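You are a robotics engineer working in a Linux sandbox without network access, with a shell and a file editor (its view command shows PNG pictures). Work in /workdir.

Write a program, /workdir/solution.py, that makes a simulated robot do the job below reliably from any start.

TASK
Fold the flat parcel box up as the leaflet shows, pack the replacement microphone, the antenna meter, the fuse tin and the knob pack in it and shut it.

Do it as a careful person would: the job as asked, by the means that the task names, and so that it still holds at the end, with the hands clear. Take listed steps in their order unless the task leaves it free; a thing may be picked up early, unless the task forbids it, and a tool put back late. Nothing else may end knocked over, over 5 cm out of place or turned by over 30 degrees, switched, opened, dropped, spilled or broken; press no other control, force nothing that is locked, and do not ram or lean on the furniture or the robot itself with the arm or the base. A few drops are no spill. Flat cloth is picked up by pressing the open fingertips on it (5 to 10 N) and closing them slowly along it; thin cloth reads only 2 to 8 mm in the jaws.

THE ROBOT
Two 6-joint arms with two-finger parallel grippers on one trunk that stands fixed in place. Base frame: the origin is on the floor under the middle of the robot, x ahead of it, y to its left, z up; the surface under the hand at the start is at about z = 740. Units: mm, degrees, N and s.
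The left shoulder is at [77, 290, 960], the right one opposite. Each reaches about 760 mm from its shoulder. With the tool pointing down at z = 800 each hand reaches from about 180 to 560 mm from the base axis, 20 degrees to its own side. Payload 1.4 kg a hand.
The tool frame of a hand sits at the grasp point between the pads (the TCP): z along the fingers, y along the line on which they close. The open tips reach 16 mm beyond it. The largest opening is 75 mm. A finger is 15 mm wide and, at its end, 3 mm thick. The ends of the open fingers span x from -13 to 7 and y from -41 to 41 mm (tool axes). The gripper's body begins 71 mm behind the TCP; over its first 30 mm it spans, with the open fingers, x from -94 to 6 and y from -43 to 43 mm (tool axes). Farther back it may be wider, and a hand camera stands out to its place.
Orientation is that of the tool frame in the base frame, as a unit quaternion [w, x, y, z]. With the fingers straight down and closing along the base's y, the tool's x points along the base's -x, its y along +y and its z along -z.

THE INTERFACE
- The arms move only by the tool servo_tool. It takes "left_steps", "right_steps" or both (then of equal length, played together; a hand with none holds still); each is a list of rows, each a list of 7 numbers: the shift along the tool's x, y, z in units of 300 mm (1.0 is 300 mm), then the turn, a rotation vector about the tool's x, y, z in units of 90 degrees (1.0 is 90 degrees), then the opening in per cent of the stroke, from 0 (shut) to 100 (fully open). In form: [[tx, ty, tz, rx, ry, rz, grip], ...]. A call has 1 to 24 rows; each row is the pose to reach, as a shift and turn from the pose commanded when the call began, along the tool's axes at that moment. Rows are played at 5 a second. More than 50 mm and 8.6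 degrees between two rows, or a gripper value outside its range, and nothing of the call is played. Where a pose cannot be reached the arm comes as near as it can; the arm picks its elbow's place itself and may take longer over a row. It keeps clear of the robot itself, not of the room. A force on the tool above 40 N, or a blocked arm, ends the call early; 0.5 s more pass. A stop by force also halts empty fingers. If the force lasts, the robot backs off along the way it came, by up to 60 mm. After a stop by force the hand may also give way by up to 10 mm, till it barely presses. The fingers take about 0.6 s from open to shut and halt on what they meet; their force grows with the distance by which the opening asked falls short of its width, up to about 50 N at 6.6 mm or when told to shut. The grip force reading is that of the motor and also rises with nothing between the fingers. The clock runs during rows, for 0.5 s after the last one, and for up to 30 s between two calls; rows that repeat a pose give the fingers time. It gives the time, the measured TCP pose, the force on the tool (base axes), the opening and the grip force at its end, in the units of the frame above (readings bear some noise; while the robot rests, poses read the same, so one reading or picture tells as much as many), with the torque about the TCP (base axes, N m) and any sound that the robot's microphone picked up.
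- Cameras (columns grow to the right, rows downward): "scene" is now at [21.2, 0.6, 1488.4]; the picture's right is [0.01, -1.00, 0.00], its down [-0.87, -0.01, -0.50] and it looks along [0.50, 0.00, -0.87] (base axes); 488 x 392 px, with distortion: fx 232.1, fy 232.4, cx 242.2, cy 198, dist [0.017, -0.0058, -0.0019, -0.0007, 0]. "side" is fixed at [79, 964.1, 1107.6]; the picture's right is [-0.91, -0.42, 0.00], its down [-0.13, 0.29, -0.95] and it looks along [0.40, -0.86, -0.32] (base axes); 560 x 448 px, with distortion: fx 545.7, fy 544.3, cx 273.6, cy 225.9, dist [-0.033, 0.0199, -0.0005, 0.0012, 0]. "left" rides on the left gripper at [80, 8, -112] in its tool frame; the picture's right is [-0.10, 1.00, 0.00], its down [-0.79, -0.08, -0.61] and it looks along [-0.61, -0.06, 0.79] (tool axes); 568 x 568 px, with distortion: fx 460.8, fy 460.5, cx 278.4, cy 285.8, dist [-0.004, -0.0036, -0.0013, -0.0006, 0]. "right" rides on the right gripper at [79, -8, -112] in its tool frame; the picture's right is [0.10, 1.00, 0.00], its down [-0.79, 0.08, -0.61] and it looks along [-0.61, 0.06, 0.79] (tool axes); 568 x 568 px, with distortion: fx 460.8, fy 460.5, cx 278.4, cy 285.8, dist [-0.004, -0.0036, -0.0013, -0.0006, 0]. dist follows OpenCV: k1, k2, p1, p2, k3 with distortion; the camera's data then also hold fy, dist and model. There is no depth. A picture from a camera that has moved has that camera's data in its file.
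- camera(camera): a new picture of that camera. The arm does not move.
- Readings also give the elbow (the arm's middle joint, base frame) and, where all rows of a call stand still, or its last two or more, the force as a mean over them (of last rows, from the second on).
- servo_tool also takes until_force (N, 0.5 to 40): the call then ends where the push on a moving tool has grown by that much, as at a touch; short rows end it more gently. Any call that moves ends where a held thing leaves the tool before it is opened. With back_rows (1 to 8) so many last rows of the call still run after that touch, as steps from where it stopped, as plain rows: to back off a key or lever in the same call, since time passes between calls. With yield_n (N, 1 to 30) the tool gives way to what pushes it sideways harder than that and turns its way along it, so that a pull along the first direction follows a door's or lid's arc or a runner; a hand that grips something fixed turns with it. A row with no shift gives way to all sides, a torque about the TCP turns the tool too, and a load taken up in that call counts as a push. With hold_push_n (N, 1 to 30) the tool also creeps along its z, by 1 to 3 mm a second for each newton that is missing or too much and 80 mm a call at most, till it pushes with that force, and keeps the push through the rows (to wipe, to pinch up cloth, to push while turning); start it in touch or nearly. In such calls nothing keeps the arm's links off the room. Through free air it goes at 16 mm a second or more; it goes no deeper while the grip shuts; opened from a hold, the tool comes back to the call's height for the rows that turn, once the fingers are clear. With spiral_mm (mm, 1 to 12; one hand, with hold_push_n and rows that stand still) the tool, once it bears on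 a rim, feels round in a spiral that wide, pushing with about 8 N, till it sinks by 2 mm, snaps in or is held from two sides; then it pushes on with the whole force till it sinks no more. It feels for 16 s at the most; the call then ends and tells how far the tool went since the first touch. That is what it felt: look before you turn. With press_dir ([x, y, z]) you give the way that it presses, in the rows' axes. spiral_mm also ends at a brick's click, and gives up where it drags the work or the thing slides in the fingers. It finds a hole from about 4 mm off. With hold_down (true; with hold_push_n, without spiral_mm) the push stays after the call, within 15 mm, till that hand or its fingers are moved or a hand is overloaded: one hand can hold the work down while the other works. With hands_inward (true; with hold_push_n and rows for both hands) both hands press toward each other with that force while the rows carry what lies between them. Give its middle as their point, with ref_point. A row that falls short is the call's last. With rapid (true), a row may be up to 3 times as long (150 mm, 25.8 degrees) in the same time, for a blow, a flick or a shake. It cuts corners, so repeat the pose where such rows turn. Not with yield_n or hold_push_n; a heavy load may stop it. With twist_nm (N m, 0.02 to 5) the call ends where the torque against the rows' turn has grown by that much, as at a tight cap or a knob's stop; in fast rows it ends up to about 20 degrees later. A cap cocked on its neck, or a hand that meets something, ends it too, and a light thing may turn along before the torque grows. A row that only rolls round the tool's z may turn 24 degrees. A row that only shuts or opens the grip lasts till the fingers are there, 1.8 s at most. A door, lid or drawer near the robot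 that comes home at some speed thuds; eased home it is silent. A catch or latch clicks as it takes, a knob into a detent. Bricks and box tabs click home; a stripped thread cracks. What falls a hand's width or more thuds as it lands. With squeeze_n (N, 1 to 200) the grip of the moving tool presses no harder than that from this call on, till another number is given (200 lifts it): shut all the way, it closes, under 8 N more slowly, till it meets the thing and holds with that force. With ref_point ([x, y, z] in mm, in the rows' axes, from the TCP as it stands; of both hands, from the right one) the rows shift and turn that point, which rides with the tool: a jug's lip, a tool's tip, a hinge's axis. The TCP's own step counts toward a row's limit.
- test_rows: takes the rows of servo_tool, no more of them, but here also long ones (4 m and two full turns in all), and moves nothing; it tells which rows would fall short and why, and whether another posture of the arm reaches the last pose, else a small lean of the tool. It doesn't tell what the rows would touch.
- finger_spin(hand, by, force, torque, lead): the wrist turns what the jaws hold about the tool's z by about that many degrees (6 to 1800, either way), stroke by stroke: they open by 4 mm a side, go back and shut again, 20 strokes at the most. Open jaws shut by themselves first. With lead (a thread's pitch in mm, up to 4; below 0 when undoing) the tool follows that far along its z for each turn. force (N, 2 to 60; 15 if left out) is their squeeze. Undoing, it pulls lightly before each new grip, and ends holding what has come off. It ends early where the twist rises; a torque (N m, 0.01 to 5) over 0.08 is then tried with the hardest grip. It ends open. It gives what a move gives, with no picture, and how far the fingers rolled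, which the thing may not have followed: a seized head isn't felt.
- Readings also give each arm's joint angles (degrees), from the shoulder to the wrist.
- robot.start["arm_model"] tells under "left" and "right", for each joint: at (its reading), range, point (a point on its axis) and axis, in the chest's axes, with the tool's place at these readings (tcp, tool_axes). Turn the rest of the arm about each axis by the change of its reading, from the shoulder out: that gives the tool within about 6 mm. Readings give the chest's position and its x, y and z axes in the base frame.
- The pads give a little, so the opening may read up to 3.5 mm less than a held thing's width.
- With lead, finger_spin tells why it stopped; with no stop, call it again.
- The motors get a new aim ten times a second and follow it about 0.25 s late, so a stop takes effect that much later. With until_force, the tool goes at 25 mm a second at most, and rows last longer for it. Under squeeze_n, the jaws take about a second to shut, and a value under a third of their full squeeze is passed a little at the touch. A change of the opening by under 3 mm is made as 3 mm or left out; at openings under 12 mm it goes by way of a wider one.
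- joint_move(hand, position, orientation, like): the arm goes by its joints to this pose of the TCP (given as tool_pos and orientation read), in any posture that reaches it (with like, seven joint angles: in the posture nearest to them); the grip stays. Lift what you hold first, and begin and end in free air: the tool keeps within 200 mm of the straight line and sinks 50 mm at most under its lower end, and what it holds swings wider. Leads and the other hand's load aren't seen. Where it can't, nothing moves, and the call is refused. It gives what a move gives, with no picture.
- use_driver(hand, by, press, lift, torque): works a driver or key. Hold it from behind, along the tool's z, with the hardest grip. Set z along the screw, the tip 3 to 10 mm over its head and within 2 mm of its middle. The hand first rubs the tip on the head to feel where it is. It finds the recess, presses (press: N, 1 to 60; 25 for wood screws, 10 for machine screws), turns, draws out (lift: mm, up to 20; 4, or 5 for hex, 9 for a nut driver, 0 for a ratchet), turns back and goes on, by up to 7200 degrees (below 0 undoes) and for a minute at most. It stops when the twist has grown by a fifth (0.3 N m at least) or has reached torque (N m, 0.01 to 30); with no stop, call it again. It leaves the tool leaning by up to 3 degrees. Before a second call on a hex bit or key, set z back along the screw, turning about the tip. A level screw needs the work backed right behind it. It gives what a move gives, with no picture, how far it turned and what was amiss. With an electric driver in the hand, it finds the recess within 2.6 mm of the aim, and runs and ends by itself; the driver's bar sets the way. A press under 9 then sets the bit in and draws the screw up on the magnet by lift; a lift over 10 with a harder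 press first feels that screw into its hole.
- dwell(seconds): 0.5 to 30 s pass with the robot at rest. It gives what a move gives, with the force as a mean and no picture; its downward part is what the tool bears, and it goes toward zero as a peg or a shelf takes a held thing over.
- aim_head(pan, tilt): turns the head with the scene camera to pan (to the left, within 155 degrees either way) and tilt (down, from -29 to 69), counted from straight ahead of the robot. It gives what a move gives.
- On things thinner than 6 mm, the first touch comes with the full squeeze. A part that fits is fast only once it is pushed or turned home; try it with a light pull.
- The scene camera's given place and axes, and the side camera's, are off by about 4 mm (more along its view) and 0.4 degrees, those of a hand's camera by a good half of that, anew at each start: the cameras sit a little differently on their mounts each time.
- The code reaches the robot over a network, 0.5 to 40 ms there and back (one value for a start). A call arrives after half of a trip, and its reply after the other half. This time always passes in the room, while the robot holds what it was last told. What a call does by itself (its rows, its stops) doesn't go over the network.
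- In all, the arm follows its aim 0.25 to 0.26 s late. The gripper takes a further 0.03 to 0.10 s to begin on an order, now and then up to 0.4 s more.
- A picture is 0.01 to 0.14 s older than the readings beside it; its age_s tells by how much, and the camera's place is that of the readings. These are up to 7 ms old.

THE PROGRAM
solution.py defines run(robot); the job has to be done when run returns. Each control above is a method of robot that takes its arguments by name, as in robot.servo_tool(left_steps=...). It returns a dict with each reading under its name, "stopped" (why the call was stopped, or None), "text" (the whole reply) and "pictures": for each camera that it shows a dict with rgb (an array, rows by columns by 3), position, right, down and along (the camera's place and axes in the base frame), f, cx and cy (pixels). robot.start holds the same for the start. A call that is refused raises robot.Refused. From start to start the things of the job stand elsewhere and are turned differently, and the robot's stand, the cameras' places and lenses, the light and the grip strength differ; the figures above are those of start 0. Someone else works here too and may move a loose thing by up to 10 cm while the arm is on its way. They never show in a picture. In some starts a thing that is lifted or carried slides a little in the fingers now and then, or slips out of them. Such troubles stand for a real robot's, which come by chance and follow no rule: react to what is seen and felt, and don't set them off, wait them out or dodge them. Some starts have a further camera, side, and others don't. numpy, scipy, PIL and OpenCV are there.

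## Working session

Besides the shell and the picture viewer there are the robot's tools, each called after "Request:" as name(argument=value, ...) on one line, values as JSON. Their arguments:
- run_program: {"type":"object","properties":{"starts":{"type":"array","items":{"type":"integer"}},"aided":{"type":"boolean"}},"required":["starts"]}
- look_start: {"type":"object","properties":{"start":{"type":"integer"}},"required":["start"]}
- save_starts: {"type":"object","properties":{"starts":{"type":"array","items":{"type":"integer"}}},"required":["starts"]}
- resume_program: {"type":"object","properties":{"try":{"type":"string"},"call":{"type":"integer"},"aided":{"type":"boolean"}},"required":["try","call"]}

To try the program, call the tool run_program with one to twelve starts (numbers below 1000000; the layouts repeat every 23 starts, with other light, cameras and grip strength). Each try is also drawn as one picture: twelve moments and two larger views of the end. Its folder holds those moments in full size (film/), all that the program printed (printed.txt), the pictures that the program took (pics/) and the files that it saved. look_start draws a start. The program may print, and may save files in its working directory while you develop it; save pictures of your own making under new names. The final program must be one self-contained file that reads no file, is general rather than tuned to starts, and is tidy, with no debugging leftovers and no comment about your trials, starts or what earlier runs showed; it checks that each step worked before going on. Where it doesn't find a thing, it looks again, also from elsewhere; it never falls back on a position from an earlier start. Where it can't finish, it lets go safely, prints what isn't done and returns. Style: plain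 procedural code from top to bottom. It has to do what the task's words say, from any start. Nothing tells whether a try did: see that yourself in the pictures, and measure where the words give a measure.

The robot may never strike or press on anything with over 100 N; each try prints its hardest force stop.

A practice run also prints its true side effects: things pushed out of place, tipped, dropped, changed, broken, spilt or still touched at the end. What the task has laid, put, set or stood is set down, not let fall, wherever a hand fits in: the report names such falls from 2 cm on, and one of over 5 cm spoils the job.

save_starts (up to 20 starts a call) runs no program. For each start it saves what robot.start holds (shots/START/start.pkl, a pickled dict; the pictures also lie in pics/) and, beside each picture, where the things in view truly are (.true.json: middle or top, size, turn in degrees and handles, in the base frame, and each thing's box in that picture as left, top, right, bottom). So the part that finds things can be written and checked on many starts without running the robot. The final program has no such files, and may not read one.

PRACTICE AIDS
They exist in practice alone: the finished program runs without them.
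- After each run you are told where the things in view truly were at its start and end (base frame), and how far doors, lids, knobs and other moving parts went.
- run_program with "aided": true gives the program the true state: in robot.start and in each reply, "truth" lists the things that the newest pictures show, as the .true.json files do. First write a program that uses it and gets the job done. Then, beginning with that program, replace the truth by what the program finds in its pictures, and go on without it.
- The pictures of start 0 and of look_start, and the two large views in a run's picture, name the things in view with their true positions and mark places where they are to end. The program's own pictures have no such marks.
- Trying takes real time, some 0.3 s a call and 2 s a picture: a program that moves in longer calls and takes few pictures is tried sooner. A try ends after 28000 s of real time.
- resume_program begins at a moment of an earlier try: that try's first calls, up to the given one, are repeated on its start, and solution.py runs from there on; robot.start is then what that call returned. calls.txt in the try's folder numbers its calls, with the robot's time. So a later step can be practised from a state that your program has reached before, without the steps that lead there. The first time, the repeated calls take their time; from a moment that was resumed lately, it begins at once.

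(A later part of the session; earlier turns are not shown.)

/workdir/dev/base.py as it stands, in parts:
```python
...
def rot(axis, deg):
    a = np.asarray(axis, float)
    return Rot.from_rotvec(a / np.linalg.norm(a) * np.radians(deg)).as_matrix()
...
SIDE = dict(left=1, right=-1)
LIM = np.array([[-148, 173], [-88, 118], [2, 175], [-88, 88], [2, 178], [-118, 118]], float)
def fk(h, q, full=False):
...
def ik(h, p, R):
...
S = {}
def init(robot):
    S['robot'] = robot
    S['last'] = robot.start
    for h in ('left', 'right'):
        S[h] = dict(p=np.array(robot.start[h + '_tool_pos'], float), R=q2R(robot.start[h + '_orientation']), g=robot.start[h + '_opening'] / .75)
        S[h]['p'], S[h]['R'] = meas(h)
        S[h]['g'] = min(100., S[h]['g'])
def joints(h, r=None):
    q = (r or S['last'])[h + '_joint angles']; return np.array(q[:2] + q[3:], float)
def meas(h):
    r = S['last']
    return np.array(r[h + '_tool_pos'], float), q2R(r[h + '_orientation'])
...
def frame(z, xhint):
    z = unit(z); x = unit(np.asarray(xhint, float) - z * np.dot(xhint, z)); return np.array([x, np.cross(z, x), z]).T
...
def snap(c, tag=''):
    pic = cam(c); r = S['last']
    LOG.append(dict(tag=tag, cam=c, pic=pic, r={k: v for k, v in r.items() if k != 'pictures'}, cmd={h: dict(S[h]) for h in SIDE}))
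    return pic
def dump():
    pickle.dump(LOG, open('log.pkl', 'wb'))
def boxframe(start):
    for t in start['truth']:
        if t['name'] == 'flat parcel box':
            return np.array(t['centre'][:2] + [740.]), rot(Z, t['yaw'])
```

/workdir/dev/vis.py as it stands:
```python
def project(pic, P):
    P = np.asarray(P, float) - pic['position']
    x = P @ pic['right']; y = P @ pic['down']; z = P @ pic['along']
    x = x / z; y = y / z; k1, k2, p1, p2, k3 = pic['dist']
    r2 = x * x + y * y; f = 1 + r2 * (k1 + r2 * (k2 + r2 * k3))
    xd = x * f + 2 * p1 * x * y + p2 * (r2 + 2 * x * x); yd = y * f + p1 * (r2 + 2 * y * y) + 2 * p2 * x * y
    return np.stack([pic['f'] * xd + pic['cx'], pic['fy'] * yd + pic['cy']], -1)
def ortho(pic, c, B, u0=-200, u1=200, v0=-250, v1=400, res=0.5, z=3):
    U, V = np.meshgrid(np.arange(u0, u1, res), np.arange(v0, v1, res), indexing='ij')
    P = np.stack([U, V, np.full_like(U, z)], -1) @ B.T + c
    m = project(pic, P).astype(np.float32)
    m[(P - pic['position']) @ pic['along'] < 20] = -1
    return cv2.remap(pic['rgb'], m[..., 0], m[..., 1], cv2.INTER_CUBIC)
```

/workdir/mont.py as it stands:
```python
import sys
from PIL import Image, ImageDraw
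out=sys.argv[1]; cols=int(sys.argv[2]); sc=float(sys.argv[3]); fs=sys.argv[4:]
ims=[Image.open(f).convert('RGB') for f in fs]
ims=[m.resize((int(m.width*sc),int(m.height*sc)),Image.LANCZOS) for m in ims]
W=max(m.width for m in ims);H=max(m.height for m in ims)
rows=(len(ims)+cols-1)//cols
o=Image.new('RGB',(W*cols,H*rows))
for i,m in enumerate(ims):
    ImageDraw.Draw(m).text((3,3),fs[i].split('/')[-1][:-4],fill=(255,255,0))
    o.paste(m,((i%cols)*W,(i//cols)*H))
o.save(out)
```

View /workdir/v/a.png

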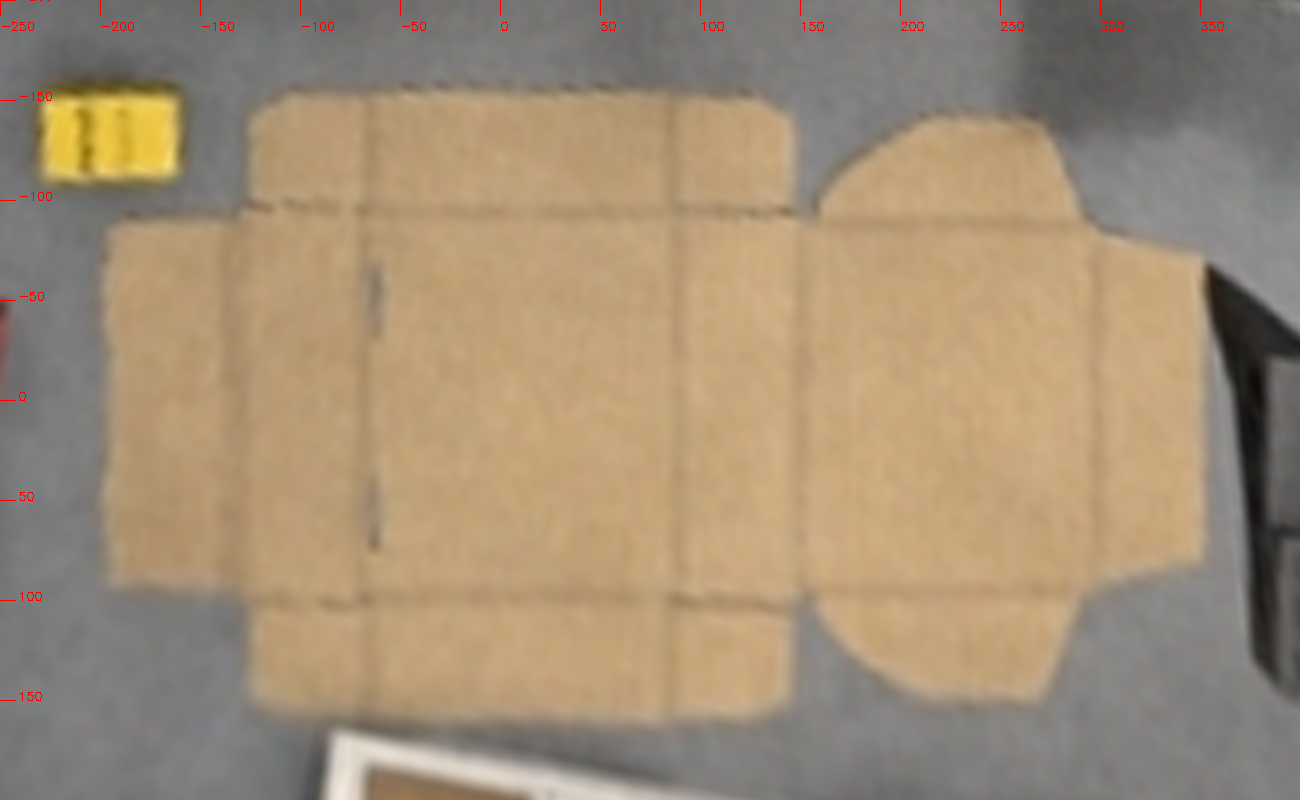

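```bash
cd /workdir; cat > cal2.py <<'E'
exec(open('dev/base.py').read()); exec(open('dev/vis.py').read())
from PIL import Image
from scipy.optimize import least_squares
from scipy.ndimage import map_coordinates, gaussian_filter, gaussian_filter1d
import sys
half=[(0,-205),(37,-205),(38,-208),(68,-208),(69,-205),(92,-205),(92,-146.7),(96.5,-140.2),(96.5,-134.5),(143,-134.5),(155.5,-120),(155.5,-75.8),(157.6,-75.8),(157.6,75.8),(155.5,75.8),(155.5,120),(143,134.5),(96.5,134.5),(96.5,140.2),(91.5,140.2),(91.5,147),(106,154),(126,174),(138,195),(145,215),(145,262),(91.5,281),(91.5,288.3),(89,288.3),(77,341),(0,341)]
OUT=np.array(half+[(-u,v) for u,v in half[::-1]],float)
def samples(poly,step=4,closed=True):
    P=[];N=[]
    for a,b in zip(poly[:-1],poly[1:]):
        l=np.linalg.norm(b-a)
        if l<8: continue
        t=(b-a)/l
        for s in np.arange(3,l-2.9,step): P.append(a+t*s);N.append([t[1],-t[0]])
    return np.array(P),np.array(N)
P,N=samples(OUT)
lines=[[(-96,v),(96,v)] for v in (-79,79,140.2)]+[[(-90,288.3),(90,288.3)],[(-90,-143.5),(90,-143.5)]]
for s in (-1,1): lines+=[[(s*96.5,-76),(s*96.5,76)],[(s*91.5,150),(s*91.5,280)],[(s*100,75.8),(s*154,75.8)],[(s*100,-75.8),(s*154,-75.8)]]
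CP=[];CN=[]
for l in lines:
    p,n=samples(np.array(l,float),6);CP.append(p);CN.append(n)
CP=np.vstack(CP);CN=np.vstack(CN)
def moved(pic,x):
    R=Rot.from_rotvec(np.radians(x[3:])).as_matrix(); q=dict(pic)
    piv=pic['position']+pic['along']*140
    q['position']=piv+R@(pic['position']-piv)+x[:3]
    for k in ('right','down','along'): q[k]=R@pic[k]
    return q
def fit(pic,c,B,x0=None,ranges=(45,30,20,12,8,5,4,4)):
    rgb=gaussian_filter(pic['rgb'].astype(float),(0.8,0.8,0))
    card=(rgb[...,0]-rgb[...,2])/(rgb.sum(-1)/3+15); lum=np.log(rgb.mean(-1)+5)
    dark=cv2.dilate(cv2.morphologyEx((rgb.max(-1)<52).astype(np.uint8),cv2.MORPH_OPEN,np.ones((7,7))),np.ones((9,9)))
    x=np.zeros(6) if x0 is None else x0
    for rg in ranges:
        q=moved(pic,x); obs=[]
        for kind,(p,n) in enumerate(((P,N),(CP,CN))):
            if kind and rg>12: continue
            W=np.c_[p,np.full(len(p),2.8)]@B.T+c; Wn=np.c_[n,np.zeros(len(n))]@B.T; Wt=np.cross(Z,Wn)
            a=project(q,W); t=project(q,W+Wt)-a; t/=np.linalg.norm(t,axis=1)[:,None]; nn=np.c_[t[:,1],-t[:,0]]; nn*=np.sign(((project(q,W+Wn)-a)*nn).sum(1))[:,None]
            d=(W-q['position']); cs=d@q['along']/np.linalg.norm(d,axis=1)
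            ok=(a>6).all(1)&(a<np.array(lum.shape[::-1])-7).all(1)&(cs>0.55)
            s=np.arange(-rg-6,rg+6.1,.5)
            G=a[:,None,None]+nn[:,None,None]*s[None,:,None,None]+t[:,None,None]*np.arange(-3,3.1,1.5)[None,None,:,None]
            g=lambda im:map_coordinates(im,[G[...,1],G[...,0]],order=1,mode='nearest').mean(-1)
            if kind==0:
                e=-gaussian_filter1d(g(card*np.exp(lum*.5)/10),2.,axis=1,order=1); th=0.012
            else:
                e=gaussian_filter1d(g(lum),5,axis=1,order=2); th=0.0003
            e[g(dark.astype(float))>0]=0; e[:,:12]=0;e[:,-12:]=0
            e2=e*np.exp(-(s/rg)**2*.5)
            k=e2.argmax(1); ok&=(e[np.arange(len(k)),k]>th)&(k>12)&(k<len(s)-13)
            obs.append((W[ok],(a+nn*s[k][:,None])[ok],nn[ok],np.full(ok.sum(),1. if kind==0 else .6)))
        W,A,NN,w=[np.concatenate(z) for z in zip(*obs)]
        f=lambda y:np.r_[((project(moved(pic,y),W)-A)*NN).sum(1)*w,y[:3]/6,y[3:]/4]
        r=least_squares(f,x,loss='cauchy',f_scale=max(.7,rg/6)); x=r.x
    res=f(x)[:-6]; cov=np.linalg.inv(r.jac.T@r.jac)
    return x,len(res),np.median(np.abs(res)),np.sqrt(np.diag(cov))
if __name__=='__main__':
    L=pickle.load(open('runs/006_start7/log.pkl','rb'))
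    c=np.array([440,136,740.]);B=rot(Z,7)
    acc=[];out=[]
    for l in L:
        x,n,m,sd=fit(l['pic'],c,B); print(l['cam'],x,n,round(m,2),sd); out.append((x,n,m,sd))
        if m<.7 and l['cam']!='scene':
            o=ortho(moved(l['pic'],x),c,B,-170,170,-220,350,res=1/3,z=2.8).astype(np.float32)
            bad=cv2.dilate(cv2.morphologyEx((o.max(-1)<52).astype(np.uint8),cv2.MORPH_OPEN,np.ones((19,19))),np.ones((21,21)))>0
            o[bad]=np.nan; acc.append(o.astype(np.float16))
    pickle.dump(out,open('fit7.pkl','wb'))
    M=np.concatenate([np.nanmedian(np.array([a[i:i+60] for a in acc],np.float32),0) for i in range(0,1020,60)])
    im=cv2.cvtColor(np.nan_to_num(M*1.4).clip(0,255).astype(np.uint8),cv2.COLOR_RGB2BGR)
    cv2.imwrite('v/mosaic.png',im)
    for u,v in OUT: cv2.circle(im,(int((v+220)*3),int((u+170)*3)),2,(0,0,255),-1)
    cv2.imwrite('v/a.png',im)
E
python3 cal2.py 2>&1 | grep -v -i warn
```

```text
left [-3.9 -7.8  1.6 -3.2 -3.9  4.3] 239 0.26 [0.9 0.4 0.4 0.1 0.2 0.1]
left [-1.8  2.8 -0.8  1.2 -3.8  4.4] 318 0.29 [0.4 0.3 0.3 0.1 0.1 0.1]
left [ 1.   4.1  4.9 -0.2 -2.6  3.7] 271 0.29 [1.2 0.6 0.5 0.1 0.2 0.1]
left [-0.8 -2.2  3.1 -1.1 -3.3  4.4] 288 0.5 [1.  0.7 0.4 0.2 0.2 0.1]
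left [ 0.4  8.2  2.8  1.4 -1.   3.9] 197 0.35 [0.7 0.5 0.6 0.2 0.2 0.1]
left [-4.8 -7.6 -1.9 -3.3 -4.2  3.6] 276 0.3 [0.4 0.4 0.4 0.1 0.1 0.1]
left [-2.7 -0.9  2.5 -0.8 -5.5  3.5] 137 0.45 [1.1 0.4 0.7 0.2 0.3 0.2]
left [-4.4 -2.8  6.6 -1.9 -2.5  4.4] 192 0.32 [0.5 0.5 0.4 0.1 0.1 0.2]
left [-2.6 -5.9 -3.9 -0.8 -5.1  4.7] 191 0.32 [0.8 0.4 0.7 0.1 0.3 0.1]
left [ 2.7 -1.4  3.3 -0.2 -3.5  4.1] 169 0.49 [0.9 0.4 0.8 0.2 0.3 0.1]
left [-4.2 -0.8  3.2 -0.4 -2.3  4.1] 256 0.3 [0.6 0.3 0.4 0.1 0.1 0.1]
left [-4.3 -7.3 -1.9 -2.7 -3.2  3.9] 171 0.48 [0.7 0.5 0.6 0.1 0.2 0.1]
left [ 0.1  0.6  3.4  0.1 -4.2  3.8] 176 0.49 [0.8 0.5 0.5 0.2 0.2 0.2]
left [-3.5 -4.6  1.5 -0.9 -2.9  4.7] 202 0.34 [0.4 0.4 0.6 0.1 0.1 0.1]
left [ 2.8 -2.3 -8.2 -2.2 -4.1  4.1] 92 0.75 [1.4 0.8 0.8 0.4 0.7 0.2]
left [-1.  -1.5  4.1 -0.6 -3.7  3.9] 312 0.31 [0.5 0.6 0.6 0.1 0.1 0.1]
left [ 3.1 -0.5  1.7  0.7 -4.   4.5] 175 0.45 [0.7 0.5 0.6 0.2 0.2 0.2]
left [-7.  -0.7  7.2 -3.1 -3.1  4. ] 275 0.29 [0.3 0.2 0.3 0.1 0.1 0.1]
left [ 0.7 -5.   3.9 -1.6 -3.9  3.7] 136 0.32 [1.  0.3 0.8 0.2 0.3 0.2]
left [-2.3 -2.9  3.7 -1.6 -2.8  4.1] 374 0.29 [0.3 0.6 0.5 0.1 0.1 0.1]
left [-4.9 -4.4 -2.8 -0.9 -4.8  4.5] 118 0.3 [0.8 0.4 0.6 0.3 0.3 0.1]
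left [-4.9 -4.6 -3.3 -0.8 -4.4  4.5] 126 0.32 [0.8 0.4 0.9 0.2 0.4 0.1]
right [ 1.9 -8.9  1.4 -3.3  0.2 -0.2] 183 0.47 [0.3 0.2 0.4 0.1 0.1 0.1]
right [-0.5 -6.5 -7.3 -3.1  0.4 -0.3] 166 0.31 [0.5 0.4 0.7 0.1 0.1 0.1]
right [ 3.2 -9.9 -4.1 -2.4  0.6 -0.4] 307 0.3 [0.3 0.1 0.5 0.1 0.1 0.1]
right [  6.1 -10.3  -6.4  -3.4  -1.2  -0.1] 319 0.3 [0.1 0.4 0.3 0.1 0.1 0.1]
right [ 6.1 -8.9 -2.7 -2.7 -1.2 -0.1] 352 0.3 [0.3 0.3 0.6 0.1 0.1 0.1]
right [ 1.4 -9.1 -3.3 -3.2  0.1 -0.2] 363 0.29 [0.2 0.2 0.5 0.1 0.1 0.1]
right [ 0.1 -6.6 -7.7 -3.1  0.1  0. ] 221 0.32 [0.5 0.5 0.5 0.1 0.2 0.1]
right [ 3.9 -9.7 -5.6 -2.5  0.8 -0.5] 349 0.3 [0.4 0.1 0.4 0.1 0.1 0.1]
right [ 2.9 -9.9 -4.5 -2.8  0.7 -0.2] 371 0.26 [0.2 0.3 0.4 0.1 0.1 0. ]
right [ 4.9 -7.8 -0.3 -2.5 -0.9  0. ] 371 0.3 [0.5 0.4 0.6 0.1 0.1 0.1]
right [ 2.3 -8.8 -2.9 -2.9 -0.2 -0. ] 266 0.41 [0.4 0.2 0.7 0.1 0.1 0.1]
right [-16.7   7.7 -59.   21.1   8.5   6.2] 57 0.96 [0.4 0.4 0.5 0.2 0.2 0.1]
right [ 0.3 -6.9 -7.7 -3.4  0.3 -0.3] 244 0.31 [0.3 0.2 0.4 0.1 0.1 0.1]
right [ 3.6 -7.5 -5.9 -3.2 -0.4 -0.2] 240 0.36 [0.4 0.4 0.4 0.1 0.1 0.1]
right [ 4.6 -5.8 -1.8 -2.8  0.4  0.5] 167 0.33 [0.6 0.3 1.  0.2 0.2 0.1]
right [-0.5 -6.6 -6.  -3.   0.5 -0. ] 290 0.31 [0.3 0.2 0.4 0.1 0.1 0.1]
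right [ 2.2 -8.1 -5.7 -3.3 -0.5  0.2] 294 0.46 [0.2 0.2 0.3 0.1 0.1 0.1]
right [  4.2 -10.7  -2.   -2.9   0.2  -0.2] 218 0.3 [0.5 0.3 0.3 0.1 0.1 0.1]
right [ 5.7 -8.8 -1.8 -3.   0.5 -0.4] 365 0.42 [0.6 0.4 0.7 0.1 0.1 0.1]
right [  3.5 -28.2   3.1   7.3  -1.6   0.1] 164 0.47 [0.7 0.3 0.6 0.2 0.3 0.1]
right [ 1.8 -9.1 -3.8 -2.6  0.4  0.8] 234 0.3 [1.  0.6 0.4 0.1 0.2 0.1]
right [  3.  -11.2  -8.8  -3.3  -0.    0.1] 194 0.29 [0.3 0.3 0.4 0.1 0.1 0.1]
scene [-1.1 -7.   0.  -0.3 -0.   0.1] 611 0.01 [2.6 3.8 2.7 0.3 0.2 0.2]
```

View /workdir/v/a.png

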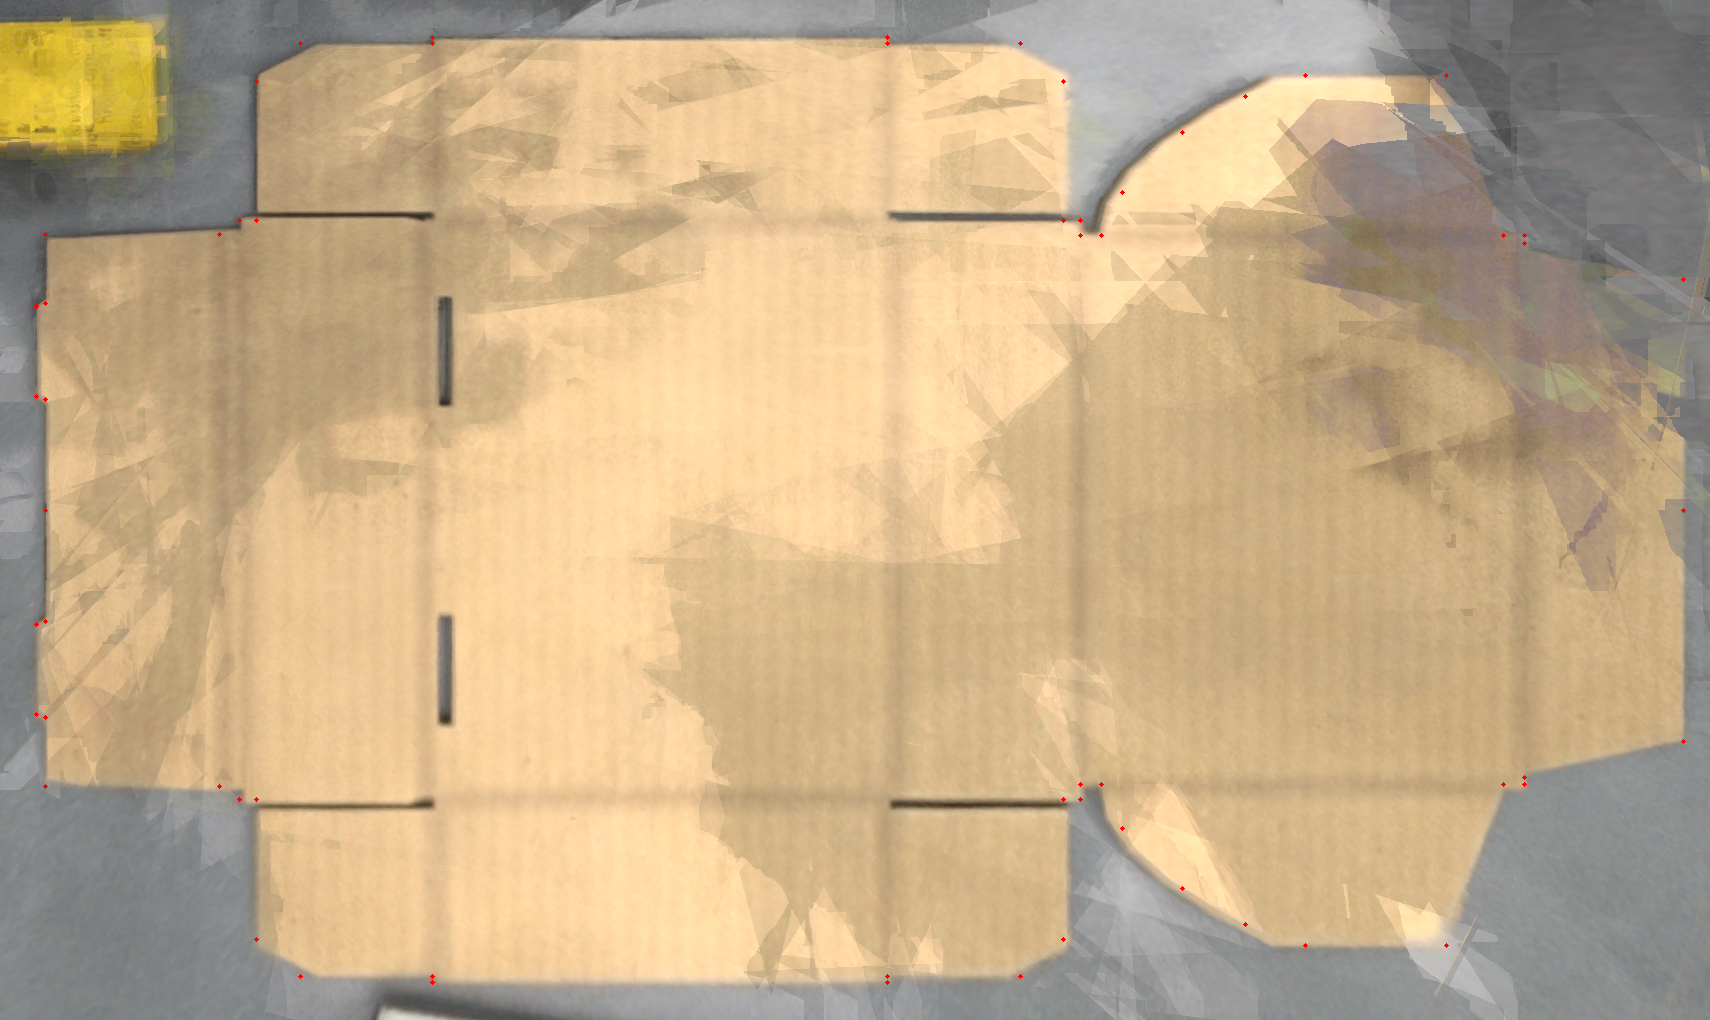

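```bash
cd /workdir; python3 - <<'E'
s=open('cal2.py').read()
a=s.index('half=');b=s.index('\n',a)
s=s[:a]+"half=[(0,-204.7),(37,-204.7),(38,-207.7),(68,-207.7),(69,-204.7),(91,-204.7),(93.7,-140.2),(97,-140.2),(97,-135.3),(145.5,-135.3),(155.5,-115),(155.5,-75.8),(157.6,-75.8),(157.6,75.8),(155.5,75.8),(155.5,115),(145.5,135.3),(97,135.3),(97,140.2),(91.5,140.2),(91.5,146.5),(102,148),(114,156),(128,174),(145,204),(145,260),(91.5,281),(91.5,288.3),(88,288.3),(77,341),(0,341)]"+s[b:]
s=s.replace("(s*100,75.8),(s*154,75.8)],[(s*100,-75.8),(s*154,-75.8)]]","(s*100,75.8),(s*154,75.8)],[(s*100,-75.8),(s*154,-75.8)],[(s*98,78),(s*98,134)],[(s*98,-78),(s*98,-134)],[(s*36,-71.4),(s*70,-71.4)]]")
s=s.replace("if m<.7 and","if 0 and").replace("    M=np.conc","    exit()\n    M=np.conc")
open('cal2.py','w').write(s)
E
python3 cal2.py > /dev/null; cat > cal3.py <<'E'
exec(open('cal2.py').read().split("if __name__")[0])
np.set_printoptions(precision=2)
L=pickle.load(open('runs/006_start7/log.pkl','rb')); F=pickle.load(open('fit7.pkl','rb'))
def grav(h,q):
    p,R,P,A=fk(h,q,True)
    ms=[(1.2,(P[1]+P[2])/2,1),(1.0,(P[2]+P[3])/2,2),(.45,(P[3]+P[4])/2,3),(.4,P[4],4),(.7,P[4]+R[:,2]*75,5)]
    return np.array([sum(np.cross(c-P[j],[0,0,-9.81*m])@A[j] for m,c,k in ms if k>=j)/1000 for j in range(6)])
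for h in SIDE:
    D=[(l,f) for l,f in zip(L,F) if l['cam']==h and f[2]<.6 and np.abs(f[0]).max()<15]
    data=[]
    for l,f in D:
        q=joints(h,l['r']);p,R=fk(h,q);pic=l['pic'];C=np.array([pic['right'],pic['down'],pic['along']]).T
        t=moved(pic,f[0]);Ct=np.array([t['right'],t['down'],t['along']]).T
        qc=ik(h,l['cmd'][h]['p'],l['cmd'][h]['R'])[0]
        data.append((q,R.T@(pic['position']-p),R.T@C,t['position']+t['along']*140,Ct,f[3],grav(h,q),np.clip((qc-q)/[.3,1.2,1,1,.8,.8],-1,1)))
    print(h,'cam in tool',data[0][1],data[0][2].ravel(),'grav',np.mean([d[6] for d in data],0),np.std([d[6] for d in data],0))
    def res(x,mask,raw=False):
        x=x*mask;o=[]
        for q,cp,cR,tp,tR,sd,g,sg in data:
            p,R=fk(h,q+x[:6]+x[12:18]*g+x[18:24]*sg+x[27:33]*np.tanh(g*5))
            Rm=Rot.from_rotvec(np.radians(x[9:12])).as_matrix()
            C=R@Rm@cR;pp=p+R@(cp+x[6:9])+C[:,2]*140+x[24:27]
            e=np.r_[pp-tp,np.degrees(Rot.from_matrix(C@tR.T).as_rotvec())]
            o.append(e if raw else e/(sd+[.3,.3,.3,.05,.05,.05]))
        if raw: return np.array(o)
        return np.r_[np.concatenate(o),x/np.r_[[3]*6,[2]*3,[.3]*3,[1]*6,[1]*6,[1]*3,[1]*6]]
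    for name,idx in dict(off=range(12),grav=[*range(18),24,25,26],back=[*range(12),*range(18,27)],both=range(27),all=range(33)).items():
        m=np.zeros(33);m[list(idx)]=1
        r=least_squares(res,np.zeros(33),args=(m,),loss='soft_l1');x=r.x*m
        print(name,round(r.cost),'rms',res(r.x,m,True).std(0),'\n   off',x[:6],'cam',x[6:12],'grav',x[12:18],'back',x[18:24],'base',x[24:27],x[27:])
E
python3 cal3.py
```

```text
left cam in tool [  79.25    7.73 -111.96] [-0.1  -0.79 -0.61  1.   -0.08 -0.06  0.   -0.61  0.79] grav [ 0.    8.57  4.73 -0.02 -0.   -0.  ] [0.   1.72 0.33 0.28 0.13 0.  ]
off 247 rms [2.43 3.36 3.25 0.36 0.34 0.31] 
   off [ 0.1  -2.86  4.89 -5.6  -0.15  4.4 ] cam [ 0.9  -0.37 -4.48 -0.14 -0.39 -0.01] grav [0. 0. 0. 0. 0. 0.] back [-0.  0. -0.  0. -0. -0.] base [0. 0. 0.] [ 0. -0.  0.  0. -0. -0.]
grav 112 rms [1.1  1.1  1.25 0.33 0.24 0.3 ] 
   off [-0.42 -1.43 -0.18 -3.65 -0.05  3.9 ] cam [ 0.9  -0.51 -1.27 -0.01 -0.31  0.  ] grav [ 0.    0.08  0.19  0.71  0.69 -0.  ] back [ 0. -0. -0. -0. -0.  0.] base [-13.59  -0.27  -0.14] [-0. -0.  0.  0. -0.  0.]
back 103 rms [1.08 0.85 1.38 0.35 0.28 0.17] 
   off [-0.34 -0.39  0.5  -3.77 -0.11  3.98] cam [ 0.69 -0.01 -2.83 -0.06 -0.34 -0.02] grav [-0. -0. -0. -0. -0.  0.] back [-0.19 -0.01 -0.1  -0.09 -0.06 -0.15] base [-14.74   0.27  -0.58] [-0.  0.  0. -0. -0.  0.]
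both 89 rms [0.84 0.81 1.22 0.34 0.24 0.17] 
   off [-0.4  -1.1  -0.73 -3.56 -0.08  3.93] cam [ 0.68 -0.37 -1.3  -0.03 -0.32 -0.01] grav [-0.    0.06  0.25  0.79  0.28 -0.  ] back [-0.19 -0.03 -0.15 -0.09 -0.06 -0.15] base [-14.72  -0.1   -0.36] [ 0. -0.  0. -0.  0. -0.]
all 88 rms [0.86 0.83 1.23 0.33 0.23 0.17] 
   off [-0.4  -1.04 -0.38 -3.58 -0.07  3.93] cam [ 0.7  -0.37 -1.24 -0.03 -0.32 -0.01] grav [-0.    0.06  0.19  0.37 -0.52  0.  ] back [-0.18 -0.04 -0.16 -0.1  -0.02 -0.15] base [-14.64  -0.09  -0.33] [ 0.   -0.11 -0.04  0.22  0.3   0.  ]
right cam in tool [  79.97   -8.66 -112.33] [ 0.1  -0.79 -0.61  1.    0.08  0.06 -0.   -0.61  0.79] grav [ 0.    9.5   5.05  0.51 -0.02  0.  ] [0.   1.48 0.32 0.2  0.1  0.  ]
off 158 rms [1.32 1.68 1.39 0.24 0.29 0.26] 
   off [-0.31  0.87 -1.25  2.69  1.79 -0.79] cam [ 1.56  0.17  2.24  0.11 -0.22 -0.  ] grav [ 0. -0. -0.  0.  0.  0.] back [ 0. -0. -0.  0.  0.  0.] base [ 0. -0. -0.] [ 0. -0. -0. -0.  0. -0.]
grav 98 rms [0.63 0.83 1.29 0.18 0.13 0.28] 
   off [ 0.57 -0.18  0.08  1.58  2.1   0.01] cam [ 1.8   0.01  0.89  0.03 -0.33 -0.  ] grav [ 0.    0.01  0.11  0.69  0.01 -0.  ] back [ 0. -0. -0. -0.  0. -0.] base [9.52 0.72 0.29] [ 0.  0. -0.  0. -0.  0.]
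back 70 rms [0.63 0.78 1.14 0.11 0.14 0.18] 
   off [0.63 0.21 0.35 1.92 2.06 0.13] cam [ 1.52 -0.3  -0.19  0.06 -0.4   0.01] grav [ 0. -0. -0. -0.  0. -0.] back [-0.17 -0.02  0.06 -0.03 -0.1  -0.17] base [ 9.6  -0.28  0.1 ] [ 0. -0. -0. -0. -0.  0.]
both 68 rms [0.63 0.68 1.13 0.11 0.13 0.18] 
   off [ 0.62 -0.08 -0.04  1.78  2.06  0.13] cam [ 1.55 -0.15 -0.27  0.03 -0.39  0.01] grav [-0.    0.03  0.07  0.3  -0.72  0.  ] back [-0.16 -0.06  0.04 -0.02 -0.16 -0.17] base [ 9.53 -0.36 -0.04] [ 0. -0.  0.  0.  0.  0.]
all 67 rms [0.59 0.66 1.12 0.11 0.14 0.18] 
   off [ 0.62 -0.09  0.06  1.6   2.06  0.13] cam [ 1.58 -0.11 -0.33  0.02 -0.39  0.  ] grav [ 0.    0.03  0.05  0.16 -0.35  0.  ] back [-0.15 -0.07  0.03 -0.02 -0.16 -0.17] base [ 9.58 -0.36 -0.01] [ 0.   -0.01  0.01  0.25 -0.11  0.  ]
```

```bash
cd /workdir; cat > dev/mot.py <<'E'
CAL = {h: dict(off=np.zeros(6), base=np.zeros(3)) for h in SIDE}
PLAY = np.array([.3, 1.4, 1.1, 1.1, .95, 1.0])
TIP = np.array([-3., 0, 16])
def true_pose(h):
    p, R = meas(h); q = ik(h, p, R)[0]
    p, R = fk(h, q + CAL[h]['off']); return p + CAL[h]['base'], R
def true_ik(h, p, R):
    q, m = ik(h, p - CAL[h]['base'], R); return q - CAL[h]['off']
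def setup():
    for h in SIDE:
        S[h]['want'] = true_pose(h); S[h]['s'] = np.zeros(6); S[h]['q'] = ik(h, *meas(h))[0]
def plan(h, pts, step, astep, ff=True):
    c = S[h]; seq = []; (p0, R0), g0 = c['want'], c['g']; q0, s = c['q'], c['s']
    for p, R, g in pts:
        p = p0 if p is None else np.array(p, float); R = R0 if R is None else R; g = g0 if g is None else g
        rv = Rot.from_matrix(R0.T @ R).as_rotvec()
        n = max(1, int(np.ceil(max(np.linalg.norm(p - p0) / step, np.degrees(np.linalg.norm(rv)) / astep))))
        for i in range(1, n + 1):
            pi, Ri = p0 + (p - p0) * i / n, R0 @ Rot.from_rotvec(rv * i / n).as_matrix()
            q = true_ik(h, pi, Ri)
            s = np.clip(s + (q - q0) / 0.15, -1, 1) if ff else s * 0; q0 = q
            qc = np.clip(q + PLAY * s, LIM[:, 0] + .7, LIM[:, 1] - .7)
            if np.abs(qc - q).max() > 2 or ik(h, pi - CAL[h]['base'], Ri)[1] < -5: print('LIMIT', h, q)
            seq.append((*fk(h, qc), g0 + (g - g0) * i / n))
        p0, R0, g0 = p, R, g
    c['want'] = p0, R0; c['q'] = q0; c['s'] = s
    return seq
def play(seqs, **kw):
    n = max(len(s) for s in seqs.values())
    seqs = {h: s + [s[-1]] * (n - len(s)) for h, s in seqs.items()}
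    out = {h: [] for h in seqs}; prev = {h: (S[h]['p'], S[h]['R'], S[h]['g']) for h in seqs}
    for i in range(n):
        k = max(int(np.ceil(max(np.linalg.norm(seqs[h][i][0] - prev[h][0]) / 48, np.degrees(Rot.from_matrix(prev[h][1].T @ seqs[h][i][1]).magnitude()) / 8.3, 1e-6))) for h in seqs)
        for h in seqs:
            (p0, R0, g0), (p, R, g) = prev[h], seqs[h][i]; rv = Rot.from_matrix(R0.T @ R).as_rotvec()
            out[h] += [(p0 + (p - p0) * j / k, R0 @ Rot.from_rotvec(rv * j / k).as_matrix(), g) for j in range(1, k + 1)]
            prev[h] = seqs[h][i]
    while any(out.values()):
        args = {}
        for h in out:
            c = S[h]; part = out[h][:20]; out[h] = out[h][20:]
            args[h + '_steps'] = [[*map(float, c['R'].T @ (p - c['p']) / 300), *map(float, np.degrees(Rot.from_matrix(c['R'].T @ R).as_rotvec()) / 90), float(np.clip(g, 0, 100))] for p, R, g in part]
            c['p'], c['R'], c['g'] = part[-1]
        r = S['robot'].servo_tool(**args, **kw); S['last'] = r
        extra = [(k, v) for k, v in r.items() if not any(w in k for w in ('tool_pos', 'orientation', 'force', 'moment', 'opening', 'joint', 'elbow', 'chest', 'head', 'truth', 'pictures', 'text', 'stopped')) and k != 't']
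        if extra or r['stopped']: print('NOTE', r['stopped'], extra)
        if r['stopped'] or any('reach' in k for k, v in extra):
            for h in out:
                S[h]['p'], S[h]['R'] = meas(h); S[h]['want'] = true_pose(h); S[h]['q'] = ik(h, *meas(h))[0]; S[h]['s'] = np.zeros(6)
            return r
    return r
def mv(h, pts, step=35., astep=7., hold=0, ff=True, **kw):
    seq = plan(h, pts, step, astep, ff)
    return play({h: seq + [seq[-1]] * hold}, **kw)
def tipgo(h, t, R, g=None, tip=TIP, **kw):
    return mv(h, [(np.array(t, float) - R @ tip, R, g)], **kw)
def swing(h, p, R, g=None):
    q0 = S[h]['q']; q = true_ik(h, np.array(p, float), R); k = max(1, int(np.ceil(np.abs(q - q0).max() / 10)))
    pts = []
    for i in range(k):
        a, b = fk(h, q0 + (q - q0) * (i + 1) / k + CAL[h]['off']); pts.append((a + CAL[h]['base'], b, g))
    return mv(h, pts)
def st(h, tag='', tip=TIP):
    p, R = true_pose(h); w, Rw = S[h]['want']; r = S['last']; c, B = S['box']
    print(f"[{r['t']:.0f}] {tag} {h[0]} tip", B.T @ (p + R @ tip - c), 'err', B.T @ (p + R @ tip - w - Rw @ tip), 'r', B.T @ np.degrees(Rot.from_matrix(R @ Rw.T).as_rotvec()), 'F', B.T @ r[h + '_wrist_force'], 'op', r[h + '_opening'], r[h + '_gripper_force'], ang())
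def ang():
    T = {t['name'].replace('flat parcel box', '').strip() or 'box': t for t in S['last'].get('truth', [])}
    s = ' '.join(''.join(w[0] for w in k.split()).upper() + '=%d' % t['now'] for k, t in sorted(T.items()) if abs(t.get('now', 0)) > .5)
    if 'box' in T:
        c, B = S['box']; t = T['box']; s += ' box %s %d %d' % (np.round(B.T @ (np.array(t['centre']) - c - Z)).astype(int).tolist(), t['yaw'], t['tilt'])
    return s
def W(u, v, z):
    c, B = S['box']; return c + B @ [u, v, z]
def D(u, v, z):
    return S['box'][1] @ np.array([u, v, z], float)
def cal7():
    CAL['left'] = dict(off=np.array([-0.34, -0.39, 0.5, -3.77, -0.11, 3.98]), base=np.array([-14.74, .27, -.58]))
    CAL['right'] = dict(off=np.array([0.63, 0.21, 0.35, 1.92, 2.06, 0.13]), base=np.array([9.6, -.28, .1]))
E
cat > dev/e4.py <<'E'
def run(robot):
    init(robot); cal7(); setup(); S['box'] = boxframe(robot.start)
    snap('side')
    Rr = frame([.4, .4, -.8], [-1, -1, 0]); Rl = frame(D(.3, 0, -1), D(-1, 0, 0))
    tipgo('left', W(-170, 20, 80), Rl, 0); st('left')
    Rl = frame(D(.2, 0, -1), D(0, -1, 0))
    tipgo('left', W(-170, 20, 60), Rl, 0); st('left')
    swing('right', W(40, -50, 80), Rr, 0); st('right')
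    for z in (30, 10, 5, 0, -5, -10, -20):
        tipgo('right', W(40, -50, z), Rr, step=10); st('right', z)
    for z in (30, 10, 6, 3, 0, -3):
        tipgo('left', W(-170, 20, z), Rl, step=10); st('left', z)
    snap('left')
    for u in (-165, -160, -155, -150, -145):
        tipgo('left', W(u, 20, -3), Rl, step=10); st('left', u)
    snap('left'); snap('side')
    for u, z in ((-145, 3), (-145, 8), (-145, 15), (-142, 25), (-135, 35)):
        tipgo('left', W(u, 20, z), Rl, step=4); st('left', (u, z))
    snap('left'); snap('side'); st('left')
E
cat dev/base.py dev/mot.py dev/e4.py > solution.py
```

```text
(no output)
```

Request:
run_program(starts=[7], aided=true)

```text
start 7: the program ran to its end; ended at 28 s after 32 calls; force stops 0; side effects: pz box is still touched; picture: runs/007_start7/film.png
truly, at the start (base frame, mm): flat parcel box middle [440.0, 136.0, 741.0], turned 7.0 degrees; replacement microphone middle [419.0, -250.0, 752.0], turned -96.0 degrees; flat parcel box inside top [440.0, 138.0, 743.0], turned 7.0 degrees; antenna meter middle [541.0, -155.0, 751.0], turned 112.0 degrees; fuse tin middle [448.0, -146.0, 749.0], turned 87.0 degrees; knob pack middle [325.0, -83.0, 750.0], turned -172.0 degrees; flat parcel box left side middle [314.0, 121.0, 741.0], turned to 0.0 degrees (shut 90.0, open 0.0); flat parcel box left front ear middle [326.0, 17.0, 741.0], turned to -0.0 degrees (shut 90.0, open 0.0); flat parcel box left back ear middle [302.0, 226.0, 741.0], turned to 0.0 degrees (shut 90.0, open 0.0); flat parcel box inner wall middle [461.0, -40.0, 741.0], turned to -0.0 degrees (shut 90.0, open 0.0); flat parcel box front wall middle [453.0, 27.0, 741.0], turned to -0.0 degrees (shut 90.0, open 0.0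); flat parcel box back wall middle [427.0, 245.0, 741.0], turned to -0.0 degrees (shut 90.0, open 0.0); flat parcel box wall top middle [457.0, -7.0, 741.0], turned to -0.0 degrees (shut 90.0, open 0.0); flat parcel box left lid wing middle [300.0, 339.0, 741.0], turned to 0.0 degrees (shut 90.0, open 0.0); flat parcel box right side middle [566.0, 151.0, 741.0], turned to -0.0 degrees (shut 90.0, open 0.0); flat parcel box lid middle [415.0, 349.0, 741.0], turned to 0.0 degrees (shut 90.0, open 0.0)
truly, at the end (base frame, mm): flat parcel box middle [441.0, 137.0, 741.0], turned 7.0 degrees; replacement microphone middle [419.0, -250.0, 752.0], turned -96.0 degrees; flat parcel box inside top [440.0, 138.0, 743.0], turned 7.0 degrees; antenna meter middle [541.0, -155.0, 751.0], turned 112.0 degrees; fuse tin middle [448.0, -146.0, 749.0], turned 87.0 degrees; knob pack middle [325.0, -83.0, 750.0], turned -172.0 degrees; flat parcel box left side middle [314.0, 122.0, 741.0], turned to 0.0 degrees (shut 90.0, open 0.0); flat parcel box front wall middle [454.0, 28.0, 741.0], turned to 0.0 degrees (shut 90.0, open 0.0); flat parcel box wall top middle [458.0, -6.0, 742.0], turned to -0.0 degrees (shut 90.0, open 0.0); flat parcel box left back ear middle [302.0, 226.0, 742.0], turned to 0.0 degrees (shut 90.0, open 0.0); flat parcel box right front ear middle [579.0, 47.0, 742.0], turned to 0.0 degrees (shut 90.0, open 0.0); flat parcel box right side middle [567.0, 152.0, 741.0], turned to 0.0 degrees (shut 90.0, open 0.0); flat parcel box inner wall middle [462.0, -39.0, 742.0], turned to -0.0 degrees (shut 90.0, open 0.0); flat parcel box left front ear middle [327.0, 17.0, 742.0], turned to 0.0 degrees (shut 90.0, open 0.0); flat parcel box back wall middle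 [428.0, 246.0, 741.0], turned to 0.0 degrees (shut 90.0, open 0.0); flat parcel box right back ear middle [554.0, 256.0, 742.0], turned to 0.0 degrees (shut 90.0, open 0.0)
truly, parts that move: flat parcel box left side turns from 90 (shut) to 0 (open) degrees: 0 at the start, 0 to 0 on the way, 0 at the end; flat parcel box left front ear turns from 90 (shut) to 0 (open) degrees: -0 at the start, -0 to -0 on the way, 0 at the end; flat parcel box left back ear turns from 90 (shut) to 0 (open) degrees: 0 at the start, 0 to 0 on the way, 0 at the end; flat parcel box inner wall turns from 90 (shut) to 0 (open) degrees: -0 at the start, -0 to -0 on the way, -0 at the end; flat parcel box front wall turns from 90 (shut) to 0 (open) degrees: -0 at the start, -0 to -0 on the way, 0 at the end; flat parcel box back wall turns from 90 (shut) to 0 (open) degrees: -0 at the start, -0 to -0 on the way, 0 at the end; flat parcel box wall top turns from 90 (shut) to 0 (open) degrees: -0 at the start, -0 to -0 on the way, -0 at the end; flat parcel box left lid wing turns from 90 (shut) to 0 (open) degrees: 0 at the start, 0 to 0 on the way, 0 at the end
3  97.7 127.6]
[19] -3 l tip [-185.1   24.    -1. ] err [-15.1   4.    2. ] r [  2.9   1.  -12.7] F [-2.1  5.2 19.4] op 0.0 40.6  box [0, 0, 0] 7 0
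LIMIT left [ 34.6  17.6 148.    9.5  97.5 126.7]
[20] -165 l tip [-183.7   24.8   -1.1] err [-18.7   4.8   1.9] r [  2.7   2.5 -11.7] F [-6.5  7.7 20.5] op 0.0 40.9  box [0, 0, 0] 7 0
LIMIT left [ 33.8  18.1 147.2   9.7  97.4 125.9]
[20] -160 l tip [-183.5   24.9   -1.3] err [-23.5   4.9   1.7] r [  2.6   3.8 -11.1] F [-5.9  7.3 21.6] op 0.0 40.7  box [0, 0, 0] 7 0
LIMIT left [ 33.   18.7 146.3  10.   97.3 125.1]
[21] -155 l tip [-183.5   24.9   -1.4] err [-28.5   4.9   1.6] r [  1.9   5.2 -10.3] F [-6.8  7.  21.6] op 0.0 40.3  box [0, 0, 0] 7 0
LIMIT left [ 32.2  19.2 145.4  10.2  97.2 124.4]
[22] -150 l tip [-183.3   24.8   -1.6] err [-33.3   4.8   1.4] r [ 1.7  6.1 -9.9] F [-6.8  7.2 22.2] op 0.0 40.8  box [0, 0, 0] 7 0
LIMIT left [ 31.5  19.7 144.5  10.5  97.1 123.6]
[22] -145 l tip [-183.    24.7   -1.8] err [-38.    4.7   1.2] r [ 1.4  7.5 -9.2] F [-8.3  7.  22. ] op 0.0 40.9  box [0, 0, 0] 7 0
LIMIT left [ 31.5  19.  144.4  11.4  97.1 123.6]
LIMIT left [ 31.5  18.2 144.2  12.2  97.1 123.6]
[23] (-145, 3) l tip [-162.6   21.     1.6] err [-17.6   1.   -1.4] r [ 1.   3.  -8.5] F [ 0.  -0.5 -2. ] op 0.0 40.6  box [0, 0, 0] 7 0
LIMIT left [ 31.5  17.6 144.1  13.   97.1 123.6]
LIMIT left [ 31.5  17.  144.   13.7  97.1 123.6]
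[24] (-145, 8) l tip [-154.1   16.4    8.7] err [-9.1 -3.6  0.7] r [ 0.1  0.8 -8.4] F [-0.1  1.2 -3.6] op 0.0 41.1  box [0, 0, 0] 7 0
LIMIT left [ 31.5  16.2 143.9  14.7  97.1 123.6]
LIMIT left [ 31.5  15.4 143.7  15.7  97.1 123.6]
[25] (-145, 15) l tip [-151.5   14.5   16.4] err [-6.5 -5.5  1.4] r [-0.1  0.2 -8.5] F [-0.1  0.1 -2.3] op 0.0 40.5  box [1, 0, 0] 7 0
LIMIT left [ 31.4  14.7 143.3  16.7  97.  123.5]
LIMIT left [ 31.2  14.1 142.9  17.7  97.  123.4]
LIMIT left [ 31.1  13.5 142.5  18.7  97.  123.2]
[26] (-142, 25) l tip [-148.9   14.2   26.6] err [-6.9 -5.8  1.6] r [-0.1  0.4 -8.1] F [-0.  -0.4 -1.6] op 0.0 40.8  box [1, 0, 0] 7 0
LIMIT left [ 30.8  13.1 142.1  19.4  97.  123. ]
LIMIT left [ 30.6  12.8 141.6  20.2  96.9 122.7]
LIMIT left [ 30.3  12.6 141.1  21.   96.9 122.5]
LIMIT left [ 30.1  12.3 140.6  21.7  96.8 122.2]
[28] (-135, 35) l tip [-140.8   15.3   36.3] err [-5.8 -4.7  1.3] r [-0.   0.2 -7. ] F [-0.1 -0.3 -2.3] op 0.0 41.0  box [1, 1, 0] 7 0
[28]  l tip [-140.8   15.3   36.3] err [-5.8 -4.7  1.3] r [-0.   0.2 -7. ] F [-0.1 -0.3 -2.3] op 0.0 41.0  box [1, 1, 0] 7 0
```

```bash
cd /workdir; grep -v LIMIT runs/007_start7/printed.txt | head -20; P=runs/007_start7/pics; python3 mont.py v/a.png 3 0.9 $(ls $P/*.png | tail -6)
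```

```text
[2]  l tip [-179.6   29.3   79.2] err [-9.6  9.3 -0.8] r [ 1.4  2.  -0. ] F [ 2. -1.  0.] op 0.0 41.1  box [0, 0, 0] 7 0
[5]  l tip [-181.1   22.5   57.6] err [-11.1   2.5  -2.4] r [  2.4   0.1 -12.6] F [ 3.  -0.9 -0.6] op 0.0 40.2  box [0, 0, 0] 7 0
[8]  r tip [ 42.7 -44.1  64.3] err [-6.5 -1.3 -4.4] r [-0.8  1.4  0.4] F [-4.7 -2.9  0.1] op 0.0 36.3  box [0, 0, 0] 7 0
[10] 30 r tip [ 36.1 -48.   30.2] err [-3.9  2.   0.2] r [-0.2  0.2  1. ] F [ 0.2 -0.   0.5] op 0.0 36.0  box [0, 0, 0] 7 0
[10] 10 r tip [ 35.2 -48.6   8.4] err [-4.8  1.4 -1.6] r [-0.4  0.4  1. ] F [-0.1  0.   1.5] op 0.0 36.3  box [0, 0, 0] 7 0
[11] 5 r tip [ 37.8 -46.5   8. ] err [-2.2  3.5  3. ] r [ 0.1 -0.2  1.1] F [-0.8  0.2  2.7] op 0.0 36.5  box [0, 0, 0] 7 0
[12] 0 r tip [ 37.9 -46.6   7.6] err [-2.1  3.4  7.6] r [ 0.1 -0.2  1.1] F [-1.2 -0.1  5.6] op 0.0 36.1  box [0, 0, 0] 7 0
[13] -5 r tip [ 38.  -46.7   7.4] err [-2.   3.3 12.4] r [ 0.1 -0.2  1.1] F [-3.4 -1.7  7.5] op 0.0 36.2  box [0, 0, 0] 7 0
[13] -10 r tip [ 38.  -46.6   7. ] err [-2.   3.4 17. ] r [ 0.1 -0.2  1.1] F [-3.8 -3.5  9.7] op 0.0 36.1  box [0, 0, 0] 7 0
[14] -20 r tip [ 37.8 -46.9   5.9] err [-2.2  3.1 25.9] r [ 0.1 -0.2  1.1] F [-6.6 -5.3 12.9] op 0.0 35.9  box [0, 0, 0] 7 0
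[15] 30 l tip [-187.4   26.4   23.1] err [-17.4   6.4  -6.9] r [  3.4   1.5 -12.8] F [0.7 0.1 2.3] op 0.0 41.0  box [0, 0, 0] 7 0
[16] 10 l tip [-188.2   26.9    2.7] err [-18.2   6.9  -7.3] r [  3.4   1.5 -12.8] F [1.  0.6 2. ] op 0.0 40.9  box [0, 0, 0] 7 0
[17] 6 l tip [-185.7   24.5    0.3] err [-15.7   4.5  -5.7] r [  3.    1.  -12.7] F [-0.   1.4  1.6] op 0.0 40.9  box [0, 0, 0] 7 0
[17] 3 l tip [-185.    24.    -0.9] err [-15.    4.   -3.9] r [  2.9   0.8 -12.7] F [-1.1  1.7  7.5] op 0.0 41.2  box [0, 0, 0] 7 0
[18] 0 l tip [-185.2   23.8   -0.9] err [-15.2   3.8  -0.9] r [  2.9   0.8 -12.7] F [-0.8  3.2 13.4] op 0.0 41.2  box [0, 0, 0] 7 0
[19] -3 l tip [-185.1   24.    -1. ] err [-15.1   4.    2. ] r [  2.9   1.  -12.7] F [-2.1  5.2 19.4] op 0.0 40.6  box [0, 0, 0] 7 0
[20] -165 l tip [-183.7   24.8   -1.1] err [-18.7   4.8   1.9] r [  2.7   2.5 -11.7] F [-6.5  7.7 20.5] op 0.0 40.9  box [0, 0, 0] 7 0
[20] -160 l tip [-183.5   24.9   -1.3] err [-23.5   4.9   1.7] r [  2.6   3.8 -11.1] F [-5.9  7.3 21.6] op 0.0 40.7  box [0, 0, 0] 7 0
[21] -155 l tip [-183.5   24.9   -1.4] err [-28.5   4.9   1.6] r [  1.9   5.2 -10.3] F [-6.8  7.  21.6] op 0.0 40.3  box [0, 0, 0] 7 0
[22] -150 l tip [-183.3   24.8   -1.6] err [-33.3   4.8   1.4] r [ 1.7  6.1 -9.9] F [-6.8  7.2 22.2] op 0.0 40.8  box [0, 0, 0] 7 0
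```

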